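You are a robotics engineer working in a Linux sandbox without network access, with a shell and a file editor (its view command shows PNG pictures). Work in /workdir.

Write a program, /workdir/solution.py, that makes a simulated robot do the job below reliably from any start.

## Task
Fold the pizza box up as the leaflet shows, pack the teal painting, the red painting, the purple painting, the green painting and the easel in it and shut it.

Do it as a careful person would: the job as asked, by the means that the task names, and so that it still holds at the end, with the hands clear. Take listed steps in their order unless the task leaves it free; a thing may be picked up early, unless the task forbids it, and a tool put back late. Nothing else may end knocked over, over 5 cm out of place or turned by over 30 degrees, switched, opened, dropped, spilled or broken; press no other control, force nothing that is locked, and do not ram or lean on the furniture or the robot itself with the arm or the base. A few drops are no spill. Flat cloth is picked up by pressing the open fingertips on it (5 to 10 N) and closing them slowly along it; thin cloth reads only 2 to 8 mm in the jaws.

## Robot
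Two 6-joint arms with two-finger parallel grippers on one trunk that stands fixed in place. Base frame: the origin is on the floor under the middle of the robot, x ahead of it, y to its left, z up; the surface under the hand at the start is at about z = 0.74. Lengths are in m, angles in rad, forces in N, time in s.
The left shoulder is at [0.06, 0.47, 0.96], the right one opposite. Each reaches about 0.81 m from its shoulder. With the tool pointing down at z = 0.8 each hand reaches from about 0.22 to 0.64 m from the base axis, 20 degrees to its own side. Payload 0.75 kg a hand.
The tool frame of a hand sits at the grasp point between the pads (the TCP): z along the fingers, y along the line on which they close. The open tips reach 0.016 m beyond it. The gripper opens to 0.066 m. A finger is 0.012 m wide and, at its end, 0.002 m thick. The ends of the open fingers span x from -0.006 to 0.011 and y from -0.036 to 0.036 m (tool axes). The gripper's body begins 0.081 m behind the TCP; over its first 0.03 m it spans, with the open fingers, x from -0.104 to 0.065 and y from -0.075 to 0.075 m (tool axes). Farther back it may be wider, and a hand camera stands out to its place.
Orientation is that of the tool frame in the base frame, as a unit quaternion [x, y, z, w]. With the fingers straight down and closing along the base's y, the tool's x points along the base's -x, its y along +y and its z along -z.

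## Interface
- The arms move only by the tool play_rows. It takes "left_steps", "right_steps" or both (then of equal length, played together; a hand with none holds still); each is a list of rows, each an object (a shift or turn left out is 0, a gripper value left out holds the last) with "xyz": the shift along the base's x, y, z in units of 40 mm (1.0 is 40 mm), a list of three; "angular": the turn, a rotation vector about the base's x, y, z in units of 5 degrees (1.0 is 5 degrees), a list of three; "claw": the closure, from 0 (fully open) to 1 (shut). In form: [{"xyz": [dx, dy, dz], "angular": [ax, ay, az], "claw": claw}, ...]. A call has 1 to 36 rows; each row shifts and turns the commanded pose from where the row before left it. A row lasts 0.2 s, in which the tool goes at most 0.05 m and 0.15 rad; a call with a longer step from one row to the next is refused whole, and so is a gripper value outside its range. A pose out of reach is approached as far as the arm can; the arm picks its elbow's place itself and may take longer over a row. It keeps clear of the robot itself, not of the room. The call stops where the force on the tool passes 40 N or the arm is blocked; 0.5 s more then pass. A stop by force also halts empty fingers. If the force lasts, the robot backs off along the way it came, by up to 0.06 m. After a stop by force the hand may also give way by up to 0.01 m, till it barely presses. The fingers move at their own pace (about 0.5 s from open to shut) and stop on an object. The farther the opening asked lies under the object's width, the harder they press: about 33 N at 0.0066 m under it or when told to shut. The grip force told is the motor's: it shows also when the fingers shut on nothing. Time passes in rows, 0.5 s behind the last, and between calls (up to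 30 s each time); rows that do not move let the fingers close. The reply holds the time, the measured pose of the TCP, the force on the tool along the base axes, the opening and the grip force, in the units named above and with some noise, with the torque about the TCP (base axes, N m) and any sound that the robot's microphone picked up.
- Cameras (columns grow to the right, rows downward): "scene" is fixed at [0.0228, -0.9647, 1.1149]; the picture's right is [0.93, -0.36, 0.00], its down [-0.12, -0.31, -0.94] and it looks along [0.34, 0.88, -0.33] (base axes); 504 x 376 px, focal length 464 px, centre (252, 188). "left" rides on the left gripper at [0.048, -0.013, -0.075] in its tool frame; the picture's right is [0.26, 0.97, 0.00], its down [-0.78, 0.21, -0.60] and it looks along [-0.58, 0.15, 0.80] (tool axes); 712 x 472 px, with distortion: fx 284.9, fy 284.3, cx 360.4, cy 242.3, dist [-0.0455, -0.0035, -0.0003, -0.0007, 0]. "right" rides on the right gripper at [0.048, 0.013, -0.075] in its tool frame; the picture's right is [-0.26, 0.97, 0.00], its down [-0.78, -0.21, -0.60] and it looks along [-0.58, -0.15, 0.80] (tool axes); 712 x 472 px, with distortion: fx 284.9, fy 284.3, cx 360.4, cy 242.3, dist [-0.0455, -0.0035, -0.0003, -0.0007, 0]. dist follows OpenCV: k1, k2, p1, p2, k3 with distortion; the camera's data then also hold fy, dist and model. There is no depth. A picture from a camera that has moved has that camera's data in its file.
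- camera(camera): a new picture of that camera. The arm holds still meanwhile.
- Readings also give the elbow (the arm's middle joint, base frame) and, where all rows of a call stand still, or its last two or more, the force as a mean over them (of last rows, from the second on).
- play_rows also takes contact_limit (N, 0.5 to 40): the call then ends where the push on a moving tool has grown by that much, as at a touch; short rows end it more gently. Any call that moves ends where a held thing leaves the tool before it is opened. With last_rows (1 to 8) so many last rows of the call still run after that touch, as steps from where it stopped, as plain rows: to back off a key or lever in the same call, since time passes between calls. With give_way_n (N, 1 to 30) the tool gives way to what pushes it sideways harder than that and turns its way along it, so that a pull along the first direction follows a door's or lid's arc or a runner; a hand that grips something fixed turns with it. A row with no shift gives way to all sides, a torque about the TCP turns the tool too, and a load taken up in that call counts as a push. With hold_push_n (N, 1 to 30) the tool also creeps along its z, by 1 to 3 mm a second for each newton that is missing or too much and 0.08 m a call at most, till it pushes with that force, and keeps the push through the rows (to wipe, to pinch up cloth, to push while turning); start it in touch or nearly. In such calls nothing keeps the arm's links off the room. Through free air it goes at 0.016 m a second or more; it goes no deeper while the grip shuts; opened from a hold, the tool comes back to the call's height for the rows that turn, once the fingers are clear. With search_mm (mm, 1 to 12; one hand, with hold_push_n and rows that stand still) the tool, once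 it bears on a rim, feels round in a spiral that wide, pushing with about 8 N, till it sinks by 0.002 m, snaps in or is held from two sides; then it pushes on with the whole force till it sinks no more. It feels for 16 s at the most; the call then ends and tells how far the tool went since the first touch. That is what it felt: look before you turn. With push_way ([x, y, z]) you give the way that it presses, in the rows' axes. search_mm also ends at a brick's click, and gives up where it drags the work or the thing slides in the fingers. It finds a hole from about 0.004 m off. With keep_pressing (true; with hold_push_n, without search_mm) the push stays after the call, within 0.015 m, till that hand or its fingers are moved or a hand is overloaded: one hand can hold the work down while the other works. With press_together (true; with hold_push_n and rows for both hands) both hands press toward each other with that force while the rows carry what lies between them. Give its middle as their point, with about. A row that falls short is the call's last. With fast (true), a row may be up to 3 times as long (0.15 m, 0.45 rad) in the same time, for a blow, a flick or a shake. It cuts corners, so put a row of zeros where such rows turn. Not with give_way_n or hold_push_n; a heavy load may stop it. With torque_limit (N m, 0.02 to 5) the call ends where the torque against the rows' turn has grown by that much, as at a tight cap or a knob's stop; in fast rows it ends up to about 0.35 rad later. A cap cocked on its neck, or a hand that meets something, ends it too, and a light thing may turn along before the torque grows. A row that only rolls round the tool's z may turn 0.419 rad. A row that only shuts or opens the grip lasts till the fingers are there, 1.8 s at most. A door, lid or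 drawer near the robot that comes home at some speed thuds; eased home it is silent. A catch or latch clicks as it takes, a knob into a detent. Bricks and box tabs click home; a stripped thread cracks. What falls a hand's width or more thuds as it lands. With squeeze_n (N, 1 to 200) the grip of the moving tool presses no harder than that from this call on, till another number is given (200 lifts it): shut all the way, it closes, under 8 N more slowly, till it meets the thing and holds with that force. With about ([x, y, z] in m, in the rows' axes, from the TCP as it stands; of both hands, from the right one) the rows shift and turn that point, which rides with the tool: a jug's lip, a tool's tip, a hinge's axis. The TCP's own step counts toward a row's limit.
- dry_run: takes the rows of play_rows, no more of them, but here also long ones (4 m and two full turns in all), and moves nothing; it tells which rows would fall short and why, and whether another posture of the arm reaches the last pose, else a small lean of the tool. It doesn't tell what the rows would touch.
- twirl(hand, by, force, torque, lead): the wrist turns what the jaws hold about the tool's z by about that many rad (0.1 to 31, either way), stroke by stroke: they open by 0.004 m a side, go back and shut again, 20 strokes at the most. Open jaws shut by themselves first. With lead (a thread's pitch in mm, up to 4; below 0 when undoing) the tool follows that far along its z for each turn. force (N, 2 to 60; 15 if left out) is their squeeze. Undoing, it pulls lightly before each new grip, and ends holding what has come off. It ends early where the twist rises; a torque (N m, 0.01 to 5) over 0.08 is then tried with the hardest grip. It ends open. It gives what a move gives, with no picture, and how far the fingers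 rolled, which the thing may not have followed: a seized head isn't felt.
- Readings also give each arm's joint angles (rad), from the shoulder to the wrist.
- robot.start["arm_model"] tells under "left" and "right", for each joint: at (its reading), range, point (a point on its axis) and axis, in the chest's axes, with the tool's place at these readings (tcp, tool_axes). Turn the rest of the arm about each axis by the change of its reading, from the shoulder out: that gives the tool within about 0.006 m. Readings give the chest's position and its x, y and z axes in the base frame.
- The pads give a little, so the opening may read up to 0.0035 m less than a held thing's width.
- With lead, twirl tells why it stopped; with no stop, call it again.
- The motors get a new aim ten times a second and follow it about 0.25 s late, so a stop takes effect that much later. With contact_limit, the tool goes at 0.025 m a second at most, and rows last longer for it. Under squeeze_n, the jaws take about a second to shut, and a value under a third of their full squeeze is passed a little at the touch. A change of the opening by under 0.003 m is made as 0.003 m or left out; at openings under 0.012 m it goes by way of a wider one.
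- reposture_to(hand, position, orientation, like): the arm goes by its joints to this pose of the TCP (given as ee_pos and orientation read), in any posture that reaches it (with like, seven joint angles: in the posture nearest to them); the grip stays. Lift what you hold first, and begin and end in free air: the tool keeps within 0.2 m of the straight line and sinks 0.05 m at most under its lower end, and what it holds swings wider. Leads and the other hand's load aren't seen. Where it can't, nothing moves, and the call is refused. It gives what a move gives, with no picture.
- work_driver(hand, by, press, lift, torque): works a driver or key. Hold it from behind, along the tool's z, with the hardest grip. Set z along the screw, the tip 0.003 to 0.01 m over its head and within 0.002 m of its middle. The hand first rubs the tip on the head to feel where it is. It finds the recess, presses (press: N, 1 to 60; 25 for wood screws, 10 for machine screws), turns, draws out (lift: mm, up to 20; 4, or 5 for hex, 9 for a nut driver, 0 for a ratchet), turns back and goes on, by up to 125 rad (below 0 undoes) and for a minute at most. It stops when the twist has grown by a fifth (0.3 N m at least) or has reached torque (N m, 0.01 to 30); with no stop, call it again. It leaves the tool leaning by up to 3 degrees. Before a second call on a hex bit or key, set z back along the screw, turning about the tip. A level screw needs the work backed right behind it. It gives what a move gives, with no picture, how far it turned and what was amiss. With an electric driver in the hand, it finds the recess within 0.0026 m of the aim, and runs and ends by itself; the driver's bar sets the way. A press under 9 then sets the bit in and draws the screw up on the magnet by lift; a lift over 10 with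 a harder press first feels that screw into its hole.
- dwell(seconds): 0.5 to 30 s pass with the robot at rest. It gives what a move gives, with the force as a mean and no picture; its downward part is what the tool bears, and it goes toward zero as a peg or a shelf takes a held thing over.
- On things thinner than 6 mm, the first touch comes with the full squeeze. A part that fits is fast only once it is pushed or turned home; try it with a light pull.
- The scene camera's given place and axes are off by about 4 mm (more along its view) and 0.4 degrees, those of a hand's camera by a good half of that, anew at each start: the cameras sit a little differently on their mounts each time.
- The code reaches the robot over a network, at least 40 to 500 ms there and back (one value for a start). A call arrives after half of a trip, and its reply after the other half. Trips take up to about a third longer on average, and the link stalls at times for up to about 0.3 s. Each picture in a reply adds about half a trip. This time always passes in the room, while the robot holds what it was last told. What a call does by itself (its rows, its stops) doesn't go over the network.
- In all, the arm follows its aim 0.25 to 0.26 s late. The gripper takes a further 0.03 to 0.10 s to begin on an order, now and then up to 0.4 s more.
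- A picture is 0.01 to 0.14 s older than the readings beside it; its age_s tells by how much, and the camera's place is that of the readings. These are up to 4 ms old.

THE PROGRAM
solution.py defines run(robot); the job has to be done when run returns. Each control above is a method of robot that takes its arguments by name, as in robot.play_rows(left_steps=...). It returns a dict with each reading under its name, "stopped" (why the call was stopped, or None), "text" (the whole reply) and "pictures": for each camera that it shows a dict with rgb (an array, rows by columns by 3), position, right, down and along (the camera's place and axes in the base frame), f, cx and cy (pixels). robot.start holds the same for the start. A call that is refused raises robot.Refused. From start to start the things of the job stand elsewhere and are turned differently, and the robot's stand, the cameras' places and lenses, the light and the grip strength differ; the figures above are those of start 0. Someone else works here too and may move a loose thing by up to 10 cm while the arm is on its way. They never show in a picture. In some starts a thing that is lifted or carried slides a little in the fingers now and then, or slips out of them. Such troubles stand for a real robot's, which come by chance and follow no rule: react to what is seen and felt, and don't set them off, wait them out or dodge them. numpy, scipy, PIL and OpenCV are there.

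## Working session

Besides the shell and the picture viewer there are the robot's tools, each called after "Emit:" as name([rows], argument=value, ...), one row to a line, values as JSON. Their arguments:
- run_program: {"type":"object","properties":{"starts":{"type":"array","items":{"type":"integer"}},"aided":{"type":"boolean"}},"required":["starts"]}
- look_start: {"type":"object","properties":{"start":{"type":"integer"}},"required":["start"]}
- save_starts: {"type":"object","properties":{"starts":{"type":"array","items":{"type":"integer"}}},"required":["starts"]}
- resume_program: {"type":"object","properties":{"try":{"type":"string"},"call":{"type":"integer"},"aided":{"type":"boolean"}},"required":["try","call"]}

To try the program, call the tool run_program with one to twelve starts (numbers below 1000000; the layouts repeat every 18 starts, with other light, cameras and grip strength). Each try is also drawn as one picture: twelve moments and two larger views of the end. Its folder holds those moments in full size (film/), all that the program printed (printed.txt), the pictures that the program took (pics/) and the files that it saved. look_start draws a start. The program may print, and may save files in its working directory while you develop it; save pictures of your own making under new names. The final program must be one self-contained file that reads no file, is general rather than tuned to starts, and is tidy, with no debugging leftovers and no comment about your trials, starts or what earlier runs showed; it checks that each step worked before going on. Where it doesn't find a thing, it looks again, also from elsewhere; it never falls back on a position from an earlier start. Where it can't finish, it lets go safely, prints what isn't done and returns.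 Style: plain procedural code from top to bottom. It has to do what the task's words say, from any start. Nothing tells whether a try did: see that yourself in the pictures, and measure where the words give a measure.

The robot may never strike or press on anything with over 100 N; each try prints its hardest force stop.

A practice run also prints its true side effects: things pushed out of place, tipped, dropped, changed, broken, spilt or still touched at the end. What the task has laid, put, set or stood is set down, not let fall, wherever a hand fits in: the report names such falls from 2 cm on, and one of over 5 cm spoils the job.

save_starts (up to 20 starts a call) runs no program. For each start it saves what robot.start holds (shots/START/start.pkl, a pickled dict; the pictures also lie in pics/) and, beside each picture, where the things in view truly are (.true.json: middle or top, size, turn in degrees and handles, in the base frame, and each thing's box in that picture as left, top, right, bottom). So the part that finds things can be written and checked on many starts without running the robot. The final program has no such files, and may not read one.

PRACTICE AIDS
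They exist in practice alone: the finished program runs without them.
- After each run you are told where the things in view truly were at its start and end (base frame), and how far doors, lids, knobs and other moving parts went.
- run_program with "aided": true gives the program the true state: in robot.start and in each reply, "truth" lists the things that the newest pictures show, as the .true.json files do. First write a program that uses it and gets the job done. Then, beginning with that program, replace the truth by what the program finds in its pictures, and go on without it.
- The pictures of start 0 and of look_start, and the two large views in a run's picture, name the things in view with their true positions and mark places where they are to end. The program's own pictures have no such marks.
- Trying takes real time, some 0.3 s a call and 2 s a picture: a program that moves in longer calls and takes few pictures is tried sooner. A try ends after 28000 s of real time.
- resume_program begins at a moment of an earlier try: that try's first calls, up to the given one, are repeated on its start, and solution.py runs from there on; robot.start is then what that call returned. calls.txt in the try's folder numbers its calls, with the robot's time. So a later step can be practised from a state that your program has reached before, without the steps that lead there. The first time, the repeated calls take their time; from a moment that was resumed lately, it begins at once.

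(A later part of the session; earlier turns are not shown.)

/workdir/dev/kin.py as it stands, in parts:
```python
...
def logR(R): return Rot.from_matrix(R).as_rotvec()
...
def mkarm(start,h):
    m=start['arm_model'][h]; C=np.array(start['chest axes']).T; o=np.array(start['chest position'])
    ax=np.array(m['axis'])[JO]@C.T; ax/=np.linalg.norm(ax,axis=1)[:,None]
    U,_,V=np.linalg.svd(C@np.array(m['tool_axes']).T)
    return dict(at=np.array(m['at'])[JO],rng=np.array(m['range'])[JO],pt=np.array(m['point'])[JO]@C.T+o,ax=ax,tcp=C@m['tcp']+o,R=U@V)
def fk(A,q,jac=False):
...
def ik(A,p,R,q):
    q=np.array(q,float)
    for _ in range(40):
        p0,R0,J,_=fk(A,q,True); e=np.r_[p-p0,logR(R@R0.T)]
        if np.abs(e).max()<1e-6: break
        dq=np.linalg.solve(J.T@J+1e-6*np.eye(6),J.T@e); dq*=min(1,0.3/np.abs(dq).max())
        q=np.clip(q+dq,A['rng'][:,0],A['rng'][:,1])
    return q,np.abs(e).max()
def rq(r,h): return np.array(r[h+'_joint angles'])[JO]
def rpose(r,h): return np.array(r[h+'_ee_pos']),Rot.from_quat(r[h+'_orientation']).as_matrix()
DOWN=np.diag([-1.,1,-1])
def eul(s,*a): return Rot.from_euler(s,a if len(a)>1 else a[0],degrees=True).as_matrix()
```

Emit:
run_program(starts=[16])

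```text
start 16: the program ran to its end; ended at 74 s after 57 calls; force stops 0; side effects: none; picture: runs/004_start16/film.png
truly, at the start (base frame, m): pizza box middle [0.383, -0.211, 0.741], turned -171.0 degrees; teal painting middle [0.462, 0.14, 0.757], turned -74.0 degrees; pizza box inside top [0.384, -0.213, 0.743], turned -171.0 degrees; red painting middle [0.487, 0.054, 0.757], turned -73.0 degrees; purple painting middle [0.553, 0.167, 0.757], turned -75.0 degrees; green painting middle [0.579, 0.081, 0.757], turned -72.0 degrees; easel middle [0.657, 0.151, 0.758], turned -74.0 degrees; pizza box front wall middle [0.366, -0.097, 0.741], turned to -0.0 degrees (shut 90.0, open 0.0); pizza box wall top middle [0.362, -0.07, 0.741], turned to -0.0 degrees (shut 90.0, open 0.0); pizza box left side middle [0.503, -0.193, 0.741], turned to 0.0 degrees (shut 90.0, open 0.0); pizza box right side middle [0.264, -0.23, 0.741], turned to 0.0 degrees (shut 90.0, open 0.0); pizza box inner wall middle [0.358, -0.043, 0.741], turned to 0.0 degrees (shut 90.0, open 0.0); pizza box back wall middle [0.401, -0.326, 0.741], turned to -0.0 degrees (shut 90.0, open 0.0); pizza box left front ear middle [0.485, -0.077, 0.741], turned to -0.0 degrees (shut 90.0, open 0.0); pizza box right front ear middle [0.246, -0.114, 0.741], turned to -0.0 degrees (shut 90.0, open 0.0); pizza box left back ear middle [0.52, -0.307, 0.741], turned to 0.0 degrees (shut 90.0, open 0.0)
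truly, at the end (base frame, m): pizza box middle [0.385, -0.21, 0.742], turned -171.0 degrees; teal painting middle [0.462, 0.14, 0.757], turned -74.0 degrees; pizza box inside top [0.386, -0.211, 0.743], turned -171.0 degrees; red painting middle [0.487, 0.054, 0.757], turned -73.0 degrees; purple painting middle [0.553, 0.167, 0.757], turned -75.0 degrees; green painting middle [0.579, 0.081, 0.757], turned -72.0 degrees; easel middle [0.657, 0.151, 0.758], turned -74.0 degrees; pizza box right side middle [0.266, -0.228, 0.742], turned to 0.0 degrees (shut 90.0, open 0.0); pizza box front wall middle [0.368, -0.095, 0.742], turned to 0.0 degrees (shut 90.0, open 0.0); pizza box back wall middle [0.403, -0.324, 0.741], turned to -0.0 degrees (shut 90.0, open 0.0); pizza box left side middle [0.505, -0.191, 0.742], turned to 0.0 degrees (shut 90.0, open 0.0); pizza box wall top middle [0.364, -0.068, 0.742], turned to -0.0 degrees (shut 90.0, open 0.0); pizza box right front ear middle [0.248, -0.112, 0.742], turned to 0.0 degrees (shut 90.0, open 0.0); pizza box right back ear middle [0.284, -0.342, 0.742], turned to 0.0 degrees (shut 90.0, open 0.0); pizza box inner wall middle [0.36, -0.042, 0.742], turned to -0.0 degrees (shut 90.0, open 0.0); pizza box left front ear middle [0.487, -0.075, 0.742], turned to 0.0 degrees (shut 90.0, open 0.0)
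truly, parts that move: pizza box front wall turns from 90 (shut) to 0 (open) degrees: -0 at the start, -0 to -0 on the way, 0 at the end; pizza box wall top turns from 90 (shut) to 0 (open) degrees: -0 at the start, -0 to -0 on the way, -0 at the end; pizza box left side turns from 90 (shut) to 0 (open) degrees: 0 at the start, 0 to 0 on the way, 0 at the end; pizza box right side turns from 90 (shut) to 0 (open) degrees: 0 at the start, 0 to 0 on the way, 0 at the end; pizza box inner wall turns from 90 (shut) to 0 (open) degrees: 0 at the start, 0 to 0 on the way, -0 at the end; pizza box back wall turns from 90 (shut) to 0 (open) degrees: -0 at the start, -0 to -0 on the way, -0 at the end; pizza box left front ear turns from 90 (shut) to 0 (open) degrees: -0 at the start, -0 to -0 on the way, 0 at the end; pizza box right front ear turns from 90 (shut) to 0 (open) degrees: -0 at the start, -0 to -0 on the way, 0 at the end
 [-3.6 -2.3  1. ] lag [  0.2  14.8 -20.8  -3.7   8.5   2.3] [-5.2, -4.0, -1.1] 
[2. 0. 0.] err [-4.3 -1.3  2.3] lag [ -3.1  19.2 -23.   -2.5  10.7  -1.7] [-6.5, -5.3, 0.7] 
[-2.  0.  0.] err [-1.8 -1.6  2.7] lag [  0.6  16.  -16.1  -1.    8.5   1.2] [-2.0, -1.1, 1.8] 
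[-2.  0.  0.] err [-0.2 -1.9  2.2] lag [  4.2  11.4 -10.4  -2.5   5.9   3.6] [3.5, 1.5, 3.4] 
[-2.  0.  0.] err [ 0.1 -3.   0.4] lag [  7.1   7.1 -10.3  -3.7   5.7   7.2] [3.9, 3.2, 0.7] 
[-2.  0.  0.] err [-0.8 -3.  -1.8] lag [ 6.1  1.1 -9.1 -4.6  3.3  6.7] [5.2, 4.4, 0.0] 
[-2.  0.  0.] err [-0.5 -3.1 -2.6] lag [ 6.7 -2.4 -6.5 -4.3  1.4  7.1] [5.7, 4.7, -1.1] 
[-2.  0.  0.] err [-0.7 -2.2 -3.4] lag [ 4.  -5.7 -4.2 -2.5  1.2  5.4] [6.4, 4.5, -1.8] 
still
[0. 0. 0.] err [-0.9 -2.3 -3.4] lag [ 3.8 -5.1 -5.2 -2.5  1.6  5.2] [5.7, 4.3, -2.4] 
[0. 0. 0.] err [-1.1 -2.3 -3.2] lag [ 3.5 -4.3 -5.7 -2.5  1.3  4.9] [4.5, 3.9, -1.9] 
[0. 0. 0.] err [-1.2 -2.3 -3.1] lag [ 3.4 -3.9 -5.9 -2.5  1.2  4.8] [4.6, 2.5, -1.3] 
rot
[0. 0. 0.] err [-3.1 -2.5  2.2] lag [  0.8  20.1 -24.4  -2.7  14.1   0.4] [-5.7, -5.9, 1.1] 
[0. 0. 0.] err [-2.6 -2.  -4. ] lag [ 3.  -8.1 -2.7 -8.4 -6.8  3.7] [7.9, 6.0, -3.4] 
[0. 0. 0.] err [-2.5 -3.3 -5.1] lag [-2.  -9.8 -4.5 10.3 -6.4 -7.8] [8.0, 6.5, -3.0] 
[0. 0. 0.] err [-2.6 -2.2  3.2] lag [ -1.   19.8 -19.9   2.6   8.8   1.5] [-5.9, -4.7, 0.1] 
touch
[  0.   0. -75.] err [-1.4 -1.4  6.7] lag [  0.8  25.2 -17.5  -1.3   3.6   3.8] [1.2, 1.8, 3.2] 
[  0.   0. -35.] err [-1.4 -1.1 19.5] lag [  0.3  56.1 -18.4  -1.3 -26.5   1.2] [-1.1, -0.7, 2.1] stopped in row 8 (right hand): the force on the tool changed by as much as was asked; the commanded pose now lies on the row's line, as far along as the tool got
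time_s: 63.7
 [0.3766, -0.2011, 0.7595]
[0. 0. 0.] err [0. 0. 0.] lag [  0.4   4.9 -10.2  -1.4  16.5   1.5] [-0.3, 0.4, -0.2] 
[ 0.  0. -3.] err [0.4 0.4 3. ] lag [-0.3 11.6 -9.   0.5 10.3 -0.7] [-1.4, -1.4, 4.6] 
[ 0.  0. -3.] err [0.6 0.3 5.9] lag [  0.3  19.6 -11.2   0.2   7.2   0.2] [-3.8, -2.8, 13.4] 
[ 0.  0. -3.] err [1.  0.5 8.8] lag [  0.7  26.9 -11.8  -0.2   3.3   0.8] [-3.1, -2.3, 18.5] 
[ 0.  0. -3.] err [ 1.7  1.  11.6] lag [  1.   33.  -10.5  -0.5  -1.2   1.4] [-7.8, -5.9, 25.4] 
[ 0.  0. -3.] err [ 2.2  1.4 14.6] lag [  1.9  40.6 -11.4  -3.3  -3.9   4.3] [-7.9, -6.6, 29.3] 
[ 0.  0. -3.] err [ 2.5  1.9 17.5] lag [  0.9  48.3 -12.8  -1.7  -5.7   4.2] [-9.4, -8.6, 35.4] 
[ 0.  0. 60.] err [-4.  -3.4 -8.9] lag [  1.  -11.6 -18.9  -2.9  21.8   5.1] [0.5, 1.0, -6.2]
```

```bash
cd /workdir; head -19 runs/004_start16/printed.txt
```

```text
[   2.6  -23.4 -147.9] err [-0.1 -0.5  6.3] lag [ 1.2 18.4 -5.4 -1.2 -1.7  1.9] [0.2, 1.0, 4.0] 
[-50.   0.   0.] err [ 0.2 -2.  -6.6] lag [  5.4 -16.2   0.8  -3.6   2.4   9.5] [7.9, 5.4, -3.8] 
[50.  0.  0.] err [-3.2 -2.6  0.5] lag [  0.2  16.7 -25.7  -0.9  17.5  -1.3] [-5.6, -5.6, 0.4] 
[  0. -50.   0.] err [-0.2 -1.4 -6.6] lag [  3.  -17.1   2.2  -1.9   0.5   0.1] [6.9, 6.1, -3.1] 
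[ 0. 50.  0.] err [-1.3 -0.6 -0.6] lag [  0.1   6.4 -13.1  -2.5  13.6   3.5] [-6.4, -4.8, 0.2] 
[  0.   0. -50.] err [0.5 0.9 6.6] lag [ 0.3 15.8 -0.1 -3.  -3.1  1.9] [0.2, 0.9, 3.0] 
[ 0.  0. 50.] err [-5.1 -3.8 -7.9] lag [  0.5  -6.4 -21.5  -3.5  12.1   2.5] [0.1, 0.8, -6.0] 
[-50.   0.   0.] err [-2.7 -1.6 -5.4] lag [-0.5 -9.4 -6.1 -2.   1.1  2.6] [7.0, 6.8, -4.0] 
[50.  0.  0.] err [-2.7 -1.7  3.1] lag [ -0.1  18.  -17.4  -2.4   6.4  -2.8] [-6.0, -4.6, -0.6] 
[  0. -50.   0.] err [-3.3  0.2 -3.2] lag [-3.9 -6.5 -2.1 -4.  -4.5 -5.7] [6.6, 6.4, -2.9] 
[ 0. 50.  0.] err [-4.6 -1.4  2.1] lag [ -3.7  19.6 -24.   -2.4  11.4  -0.3] [-5.2, -5.4, -0.2] 
[  0.   0. -50.] err [-0.4  2.   6.5] lag [-2.5 14.7  1.3 -4.4 -5.  -0.1] [0.2, 1.8, 3.4] 
[ 0.  0. 50.] err [-5.8 -3.9 -7.4] lag [ -0.4  -3.9 -23.8  -3.6  11.8   1.6] [0.4, 1.2, -6.6] 
small
[2. 0. 0.] err [-6.3 -3.6 -4.7] lag [ -2.4   2.7 -23.8  -2.    6.7  -1.2] [-0.6, 0.2, -5.5] 
[2. 0. 0.] err [-5.7 -3.7 -3.6] lag [ -1.    6.9 -26.2  -2.5  10.6   0.5] [-2.3, -1.8, -3.1] 
[2. 0. 0.] err [-4.7 -2.9 -1. ] lag [ -0.6  11.4 -23.1  -3.1   8.6   1.1] [-3.6, -2.5, -2.4] 
[2. 0. 0.] err [-3.6 -2.3  1. ] lag [  0.2  14.8 -20.8  -3.7   8.5   2.3] [-5.2, -4.0, -1.1] 
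[2. 0. 0.] err [-4.3 -1.3  2.3] lag [ -3.1  19.2 -23.   -2.5  10.7  -1.7] [-6.5, -5.3, 0.7] 
```

```bash
cd /workdir; cat > dev/e3.py <<'E'
import pickle
LOG=[]
def run(robot):
    st=robot.start; rng=np.random.default_rng(0)
    for h,sg in(('right',-1),('left',1)):
        A=mkarm(st,h); cmd=[rpose(st,h)]
        def play(poses):
            rows=[]
            for p,R in poses:
                p0,R0=cmd[0]; rows.append({'xyz':list((p-p0)/0.04),'angular':list(np.degrees(logR(R@R0.T))/5)}); cmd[0]=(p,R)
            r=robot.play_rows(**{h+'_steps':rows}); return r
        def goq(q0,q1,n): return play([fk(A,q0+(q1-q0)*t) for t in np.linspace(0,1,n+1)[1:]])
        q=ik(A,*cmd[0],rq(st,h))[0]
        for pos,R in(([0.35,0.3,0.86],DOWN),([0.35,0.1,0.84],DOWN),([0.42,0.0,0.86],eul('x',sg*-30)@DOWN),([0.38,0.2,0.86],eul('zy',60,-35)@DOWN),([0.4,0.25,0.95],eul('zy',-50,30)@DOWN)):
            pos=np.array(pos)*[1,sg,1]; q1=ik(A,pos,R,q)[0]; goq(q,q1,16); q=q1
            for k in range(12):
                dq=rng.choice([-1,1],6)*rng.uniform(0.035,0.05,6) if k%2==0 else -dq
                n=[8,8,3,3][k%4]
                r=goq(q,q+dq,n); q=q+dq; LOG.append((h,q,dq,n,r))
        goq(q,ik(A,np.array([0.35,sg*0.4,1.0]),DOWN,q)[0],20)
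    pickle.dump((st,LOG),open('log.pkl','wb'))
E
cat dev/kin.py dev/e3.py > solution.py
```

```text
(no output)
```

Emit:
run_program(starts=[16], aided=true)

```text
start 16: the program crashed; ended at 103 s after 53 calls; force stops 0; side effects: none; picture: runs/005_start16/film.png
truly, at the start (base frame, m): pizza box middle [0.383, -0.211, 0.741], turned -171.0 degrees; teal painting middle [0.462, 0.14, 0.757], turned -74.0 degrees; pizza box inside top [0.384, -0.213, 0.743], turned -171.0 degrees; red painting middle [0.487, 0.054, 0.757], turned -73.0 degrees; purple painting middle [0.553, 0.167, 0.757], turned -75.0 degrees; green painting middle [0.579, 0.081, 0.757], turned -72.0 degrees; easel middle [0.657, 0.151, 0.758], turned -74.0 degrees; pizza box front wall middle [0.366, -0.097, 0.741], turned to -0.0 degrees (shut 90.0, open 0.0); pizza box wall top middle [0.362, -0.07, 0.741], turned to -0.0 degrees (shut 90.0, open 0.0); pizza box left side middle [0.503, -0.193, 0.741], turned to 0.0 degrees (shut 90.0, open 0.0); pizza box right side middle [0.264, -0.23, 0.741], turned to 0.0 degrees (shut 90.0, open 0.0); pizza box inner wall middle [0.358, -0.043, 0.741], turned to 0.0 degrees (shut 90.0, open 0.0); pizza box back wall middle [0.401, -0.326, 0.741], turned to -0.0 degrees (shut 90.0, open 0.0); pizza box left front ear middle [0.485, -0.077, 0.741], turned to -0.0 degrees (shut 90.0, open 0.0); pizza box right front ear middle [0.246, -0.114, 0.741], turned to -0.0 degrees (shut 90.0, open 0.0); pizza box left back ear middle [0.52, -0.307, 0.741], turned to 0.0 degrees (shut 90.0, open 0.0)
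truly, at the end (base frame, m): pizza box middle [0.383, -0.211, 0.741], turned -171.0 degrees; teal painting middle [0.462, 0.14, 0.757], turned -74.0 degrees; pizza box inside top [0.384, -0.213, 0.743], turned -171.0 degrees; red painting middle [0.487, 0.054, 0.757], turned -73.0 degrees; purple painting middle [0.553, 0.167, 0.757], turned -75.0 degrees; green painting middle [0.579, 0.081, 0.757], turned -72.0 degrees; easel middle [0.657, 0.151, 0.758], turned -74.0 degrees; pizza box front wall middle [0.366, -0.097, 0.741], turned to -0.0 degrees (shut 90.0, open 0.0); pizza box back wall middle [0.401, -0.326, 0.741], turned to -0.0 degrees (shut 90.0, open 0.0); pizza box left side middle [0.503, -0.193, 0.741], turned to 0.0 degrees (shut 90.0, open 0.0); pizza box right side middle [0.264, -0.23, 0.741], turned to 0.0 degrees (shut 90.0, open 0.0); pizza box wall top middle [0.362, -0.07, 0.741], turned to -0.0 degrees (shut 90.0, open 0.0); pizza box left front ear middle [0.485, -0.077, 0.741], turned to -0.0 degrees (shut 90.0, open 0.0); pizza box left back ear middle [0.52, -0.307, 0.741], turned to 0.0 degrees (shut 90.0, open 0.0); pizza box inner wall middle [0.358, -0.043, 0.741], turned to 0.0 degrees (shut 90.0, open 0.0); pizza box right front ear middle [0.246, -0.114, 0.741], turned to -0.0 degrees (shut 90.0, open 0.0)
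truly, parts that move: pizza box front wall turns from 90 (shut) to 0 (open) degrees: -0 at the start, -0 to -0 on the way, -0 at the end; pizza box wall top turns from 90 (shut) to 0 (open) degrees: -0 at the start, -0 to -0 on the way, -0 at the end; pizza box left side turns from 90 (shut) to 0 (open) degrees: 0 at the start, 0 to 0 on the way, 0 at the end; pizza box right side turns from 90 (shut) to 0 (open) degrees: 0 at the start, 0 to 0 on the way, 0 at the end; pizza box inner wall turns from 90 (shut) to 0 (open) degrees: 0 at the start, 0 to 0 on the way, 0 at the end; pizza box back wall turns from 90 (shut) to 0 (open) degrees: -0 at the start, -0 to -0 on the way, -0 at the end; pizza box left front ear turns from 90 (shut) to 0 (open) degrees: -0 at the start, -0 to -0 on the way, -0 at the end; pizza box right front ear turns from 90 (shut) to 0 (open) degrees: -0 at the start, -0 to -0 on the way, -0 at the end
Traceback (most recent call last):
  File "solution.py", line 49, in run
    pos=np.array(pos)*[1,sg,1]; q1=ik(A,pos,R,q)[0]; goq(q,q1,16); q=q1
                                                     ~~~^^^^^^^^^
  File "solution.py", line 46, in goq
    def goq(q0,q1,n): return play([fk(A,q0+(q1-q0)*t) for t in np.linspace(0,1,n+1)[1:]])
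                             ~~~~^^^^^^^^^^^^^^^^^^^^^^^^^^^^^^^^^^^^^^^^^^^^^^^^^^^^^^^^
  File "solution.py", line 45, in play
    r=robot.play_rows(**{h+'_steps':rows}); return r
Refused: row 1 steps farther than a row can; nothing moved
```

```bash
cd /workdir; python3 - <<'E'
import sys,pickle,glob; sys.path.insert(0,'dev')
from kin import *
np.set_printoptions(suppress=True,precision=1,linewidth=220)
st,L=pickle.load(open(sorted(glob.glob('runs/*/log.pkl'))[-1],'rb'))
for i in range(0,len(L),12):
    B=L[i:i+12]; h=B[0][0]; A=mkarm(st,h)
    lag=np.array([b[1]-ik(A,*rpose(b[4],h),rq(b[4],h))[0] for b in B])*1e3; s=np.sign([b[2] for b in B]); n=np.array([b[3] for b in B])
    out=[]
    for j in range(6):
        X=np.c_[np.ones(12),s[:,j],s[:,j]*(n==3)]; c=np.linalg.lstsq(X,lag[:,j],rcond=None)[0]; out.append(np.r_[c,(lag[:,j]-X@c).std()])
    out=np.array(out).T
    print(h[0],'bias',out[0],'d',out[1],'fast',out[2],'sd',out[3])
E
```

```text
Traceback (most recent call last):
  File "<stdin>", line 4, in <module>
ValueError: too many values to unpack (expected 2)
```

```bash
cd /workdir; sed -i 's/goq(q,q1,16)/goq(q,q1,34)/; s/DOWN,q)\[0\],20)/DOWN,q)[0],34)/' dev/e3.py; cat dev/kin.py dev/e3.py > solution.py; cat > tmp/lag2.py <<'E'
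import sys,pickle,glob; sys.path.insert(0,'dev')
from kin import *
np.set_printoptions(suppress=True,precision=1,linewidth=220)
st,L=pickle.load(open(sorted(glob.glob('runs/*/log.pkl'))[-1],'rb'))
for i in range(0,len(L),12):
    B=L[i:i+12]; h=B[0][0]; A=mkarm(st,h)
    lag=np.array([b[1]-ik(A,*rpose(b[4],h),rq(b[4],h))[0] for b in B])*1e3; s=np.sign([b[2] for b in B]); n=np.array([b[3] for b in B])
    out=[]
    for j in range(6):
        X=np.c_[np.ones(12),s[:,j],s[:,j]*(n==3)]; c=np.linalg.lstsq(X,lag[:,j],rcond=None)[0]; out.append(np.r_[c,(lag[:,j]-X@c).std()])
    out=np.array(out).T
    print(h[0],'bias',out[0],'d',out[1],'fast',out[2],'sd',out[3])
E
```

```text
(no output)
```

Emit:
run_program(starts=[16], aided=true)

```text
start 16: the program ran to its end; ended at 309 s after 132 calls; force stops 0; side effects: none; picture: runs/006_start16/film.png
truly, at the start (base frame, m): pizza box middle [0.383, -0.211, 0.741], turned -171.0 degrees; teal painting middle [0.462, 0.14, 0.757], turned -74.0 degrees; pizza box inside top [0.384, -0.213, 0.743], turned -171.0 degrees; red painting middle [0.487, 0.054, 0.757], turned -73.0 degrees; purple painting middle [0.553, 0.167, 0.757], turned -75.0 degrees; green painting middle [0.579, 0.081, 0.757], turned -72.0 degrees; easel middle [0.657, 0.151, 0.758], turned -74.0 degrees; pizza box front wall middle [0.366, -0.097, 0.741], turned to -0.0 degrees (shut 90.0, open 0.0); pizza box wall top middle [0.362, -0.07, 0.741], turned to -0.0 degrees (shut 90.0, open 0.0); pizza box left side middle [0.503, -0.193, 0.741], turned to 0.0 degrees (shut 90.0, open 0.0); pizza box right side middle [0.264, -0.23, 0.741], turned to 0.0 degrees (shut 90.0, open 0.0); pizza box inner wall middle [0.358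, -0.043, 0.741], turned to 0.0 degrees (shut 90.0, open 0.0); pizza box back wall middle [0.401, -0.326, 0.741], turned to -0.0 degrees (shut 90.0, open 0.0); pizza box left front ear middle [0.485, -0.077, 0.741], turned to -0.0 degrees (shut 90.0, open 0.0); pizza box right front ear middle [0.246, -0.114, 0.741], turned to -0.0 degrees (shut 90.0, open 0.0); pizza box left back ear middle [0.52, -0.307, 0.741], turned to 0.0 degrees (shut 90.0, open 0.0)
truly, at the end (base frame, m): pizza box middle [0.383, -0.211, 0.741], turned -171.0 degrees; teal painting middle [0.462, 0.14, 0.757], turned -74.0 degrees; pizza box inside top [0.384, -0.213, 0.743], turned -171.0 degrees; red painting middle [0.487, 0.054, 0.757], turned -73.0 degrees; purple painting middle [0.553, 0.167, 0.757], turned -75.0 degrees; green painting middle [0.579, 0.081, 0.757], turned -72.0 degrees; easel middle [0.657, 0.151, 0.758], turned -74.0 degrees; pizza box right lid wing middle [0.309, -0.455, 0.741], turned to 0.0 degrees (shut 90.0, open 0.0); pizza box lid middle [0.418, -0.435, 0.741], turned to 0.0 degrees (shut 90.0, open 0.0); pizza box right back ear middle [0.282, -0.344, 0.741], turned to 0.0 degrees (shut 90.0, open 0.0); pizza box back wall middle [0.401, -0.326, 0.741], turned to -0.0 degrees (shut 90.0, open 0.0); pizza box lid flap middle [0.434, -0.54, 0.741], turned to 0.0 degrees (shut 90.0, open 0.0); pizza box left lid wing middle [0.527, -0.421, 0.741], turned to 0.0 degrees (shut 90.0, open 0.0); pizza box right side middle [0.264, -0.23, 0.741], turned to 0.0 degrees (shut 90.0, open 0.0); pizza box left back ear middle [0.52, -0.307, 0.741], turned to 0.0 degrees (shut 90.0, open 0.0); pizza box left side middle [0.503, -0.193, 0.741], turned to 0.0 degrees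 (shut 90.0, open 0.0)
truly, parts that move: pizza box front wall turns from 90 (shut) to 0 (open) degrees: -0 at the start, -0 to -0 on the way, -0 at the end; pizza box wall top turns from 90 (shut) to 0 (open) degrees: -0 at the start, -0 to -0 on the way, -0 at the end; pizza box left side turns from 90 (shut) to 0 (open) degrees: 0 at the start, 0 to 0 on the way, 0 at the end; pizza box right side turns from 90 (shut) to 0 (open) degrees: 0 at the start, 0 to 0 on the way, 0 at the end; pizza box inner wall turns from 90 (shut) to 0 (open) degrees: 0 at the start, 0 to 0 on the way, 0 at the end; pizza box back wall turns from 90 (shut) to 0 (open) degrees: -0 at the start, -0 to -0 on the way, -0 at the end; pizza box left front ear turns from 90 (shut) to 0 (open) degrees: -0 at the start, -0 to -0 on the way, -0 at the end; pizza box right front ear turns from 90 (shut) to 0 (open) degrees: -0 at the start, -0 to -0 on the way, -0 at the end
```

```bash
cd /workdir; python3 tmp/lag2.py
```

```text
r bias [ 1.   9.4 -6.9 -3.2 -3.3  2. ] d [ 3.6 14.   6.6  1.3  6.1  3.3] fast [-1.4 -1.5  2.4  2.   0.5 -1.5] sd [1.1 2.2 2.8 1.7 2.8 2.7]
r bias [ -1.3   1.9 -14.1   5.6   4.6  -4.4] d [ 3.1 16.1  4.8  2.   4.9  4.9] fast [-0.2 -1.8  0.   2.1  2.6 -3.5] sd [0.9 2.5 3.4 1.9 2.9 3.1]
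r bias [ -0.   -3.6 -18.7   2.7  11.8  -6.1] d [ 1.8 17.3  6.8  4.   3.1  2.8] fast [-1.6 -1.  -2.6 -0.7 -1.6 -0.2] sd [1.5 3.3 4.6 3.3 4.  4.1]
r bias [ 10.7  11.4 -10.5 -25.6  13.1  38.4] d [ 2.9 14.2  5.   1.7  3.1 -0.9] fast [-0.5 -1.1 -0.7 -2.8  1.   3.1] sd [1.5 3.2 2.6 5.5 2.8 6.9]
r bias [-3.2 -6.4  3.3 11.4 -5.8 -5. ] d [ 2.1 14.5  4.2  1.1  5.1  3.7] fast [-1.2  1.8  2.7  1.4 -2.  -2.6] sd [1.6 3.3 5.9 1.7 3.3 2. ]
l bias [  2.1   9.7 -11.9  -6.4   0.    2.4] d [ 2.  10.   5.   2.5  3.9  1. ] fast [ 0.5  0.4  4.2  3.5 -2.3 -1.5] sd [2.  2.  3.6 2.8 4.  4. ]
l bias [  0.7   2.8 -20.7   1.5  11.   -1.7] d [ 2.3 14.4  5.6  2.2  2.4  4.8] fast [ 0.5 -0.2 -0.8 -0.2  0.9 -2.4] sd [2.2 2.1 2.6 1.7 2.1 2.7]
l bias [ -0.3  -2.2 -26.   -3.5  14.9  -1.2] d [ 2.6 16.2  1.4  4.9  5.2  0.6] fast [-1.2  2.7  0.7 -0.2 -6.5  3. ] sd [2.  3.2 5.4 3.7 4.2 3.9]
l bias [ -7.4  -2.2  -5.4  11.9 -18.5 -16.1] d [ 4.8 12.6  6.5 -0.1  4.7  1.7] fast [-2.1 -1.3  1.3  1.7 -0.7 -3.6] sd [1.9 2.5 2.4 6.8 2.6 6.5]
l bias [  7.7  -8.7  -2.7 -12.9  -7.9  -4.7] d [ 3.4 14.4  5.6  1.5  3.3  2.3] fast [-0.3  0.8 -1.9  0.4 -1.2  2.1] sd [2.  4.  6.2 2.1 3.6 2.2]
```

```bash
cd /workdir; cat > tmp/lag3.py <<'E'
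import sys,pickle,glob; sys.path.insert(0,'dev')
from kin import *
np.set_printoptions(suppress=True,precision=1,linewidth=220)
st,L=pickle.load(open('runs/006_start16/log.pkl','rb'))
def grav(A,q):
    p,R,J,P=fk(A,q,True); X=J[3:].T
    pts=[(2,(P[1]+P[2])/2,0.8),(3,(P[2]+P[4])/2,0.9),(6,p-0.13*R[:,2],1.0)]
    tau=np.zeros(6)
    for k,c,m in pts:
        for j in range(k): tau[j]+=X[j]@np.cross(c-P[j],[0,0,-9.81*m])
    return tau
for h in('right','left'):
    A=mkarm(st,h); X=[];Y=[];TAU=[]
    B=[b for b in L if b[0]==h]
    for _,q,dq,n,r in B:
        p,R,J,_=fk(A,q,True); pm,Rm=rpose(r,h); e=np.r_[p-pm,logR(R@Rm.T)*0.2]; J=J*np.array([1,1,1,.2,.2,.2])[:,None]; s=np.sign(dq); tau=grav(A,q)
        O=np.zeros((6,6)); O[:3,:3]=np.eye(3); O[3:,3:]=R*0.2
        X.append(np.hstack([O,J*s,(J*tau)[:,1:5],(J*s*np.abs(tau))[:,1:3]])); Y.append(e)
    X=np.array(X);Y=np.array(Y)
    c=np.linalg.lstsq(X.reshape(-1,X.shape[2]),Y.ravel(),rcond=None)[0]; r=(Y-X@c)*1e3
    print(h,'off',c[:6]*1e3,'d',c[6:12]*1e3,'g',c[12:16]*1e3,'dg',c[16:]*1e3,'res',r.std(0),'raw',Y.std(0)*1e3)
    print('start reading offset',logR(DOWN.T@rpose(st,h)[1])*1e3)
    if h=='right':
      for i in range(12,30): print(np.sign(B[i][2]).astype(int),B[i][3],r[i],B[i][4][h+'_ft_force'])
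E
python3 tmp/lag3.py
```

```text
right off [-1.4 -0.4 -7.4 11.5 15.4 -0.6] d [2.2 4.1 8.7 2.  4.5 2.4] g [ -2.1  -2.4 -10.6  -5.1] dg [ 1.3 -0.7] res [0.8 0.8 0.9 0.4 0.4 0.6] raw [2.5 2.2 7.9 3.1 2.6 1.6]
start reading offset [ 8. 10. -6.]
[ 1 -1  1 -1  1 -1] 8 [ 0.4 -0.2  0.7  0.   0.   0.6] [5.3, 7.8, -4.2]
[-1  1 -1  1 -1  1] 8 [ 0.4 -0.4 -0.3 -0.2 -0.2 -0.6] [-4.1, -6.1, 2.5]
[ 1  1  1 -1  1  1] 3 [-0.5 -2.  -1.  -0.5 -0.2  0.6] [-0.2, 0.1, 2.4]
[-1 -1 -1  1 -1 -1] 3 [-0.1 -0.1 -2.4  0.4  0.2 -0.8] [1.5, 2.6, -5.5]
[-1 -1 -1  1 -1 -1] 8 [ 0.8 -0.4 -0.8 -0.   0.4 -0.2] [1.6, 2.9, -3.5]
[ 1  1  1 -1  1  1] 8 [-0.9 -0.4 -1.7 -0.5  0.2 -0.3] [-0.1, 0.2, 2.8]
[-1 -1 -1  1 -1  1] 3 [ 0.4 -0.6  0.7  0.7  0.3  0.4] [1.0, 1.2, -4.9]
[ 1  1  1 -1  1 -1] 3 [ 0.6 -0.2  1.7 -0.1 -0.2  0.8] [0.9, -0.2, 2.4]
[ 1  1  1  1  1 -1] 8 [ 1.2  0.8  0.1  0.4 -0.7  0.2] [1.6, 0.4, 2.2]
[-1 -1 -1 -1 -1  1] 8 [ 0.7 -0.5 -0.1  0.4 -0.5 -1. ] [1.2, 1.9, -4.6]
[-1  1 -1 -1 -1 -1] 3 [ 0.5 -0.2 -1.   0.4  0.   0.1] [-4.0, -3.3, 1.7]
[ 1 -1  1  1  1  1] 3 [-0.4 -0.6 -1.2 -1.1  0.8 -0.3] [6.6, 7.9, -4.3]
[ 1 -1  1  1 -1  1] 8 [-0.5 -0.4  0.8  0.1  0.   1. ] [10.2, 10.9, -3.4]
[-1  1 -1 -1  1 -1] 8 [ 0.1  0.1 -1.1 -0.6 -0.4  0.1] [-3.3, -3.5, 2.3]
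[-1 -1 -1  1  1 -1] 3 [ 0.3  1.   0.1 -0.1 -0.7  0.3] [1.0, 1.8, -5.2]
[ 1  1  1 -1 -1  1] 3 [ 1.4 -0.7 -0.2 -0.8 -0.  -0.1] [1.5, 0.8, 4.1]
[-1  1 -1 -1 -1 -1] 8 [0.2 0.  0.3 0.1 0.5 1.1] [-4.9, -4.4, 1.8]
[ 1 -1  1  1  1  1] 8 [-0.1  0.1  0.8 -0.5 -0.3  1.1] [8.9, 8.6, -4.9]
left off [ -0.5   0.1  -6.5 -13.6  12.9   3.6] d [2.5 4.  7.9 2.4 2.7 2.8] g [ -2.2  -2.3 -13.1  -7.8] dg [ 1.2 -0.4] res [0.9 0.8 0.7 0.5 0.4 0.5] raw [2.3 2.2 7.6 2.7 2.9 1.3]
start reading offset [-12.   8.   4.]
```

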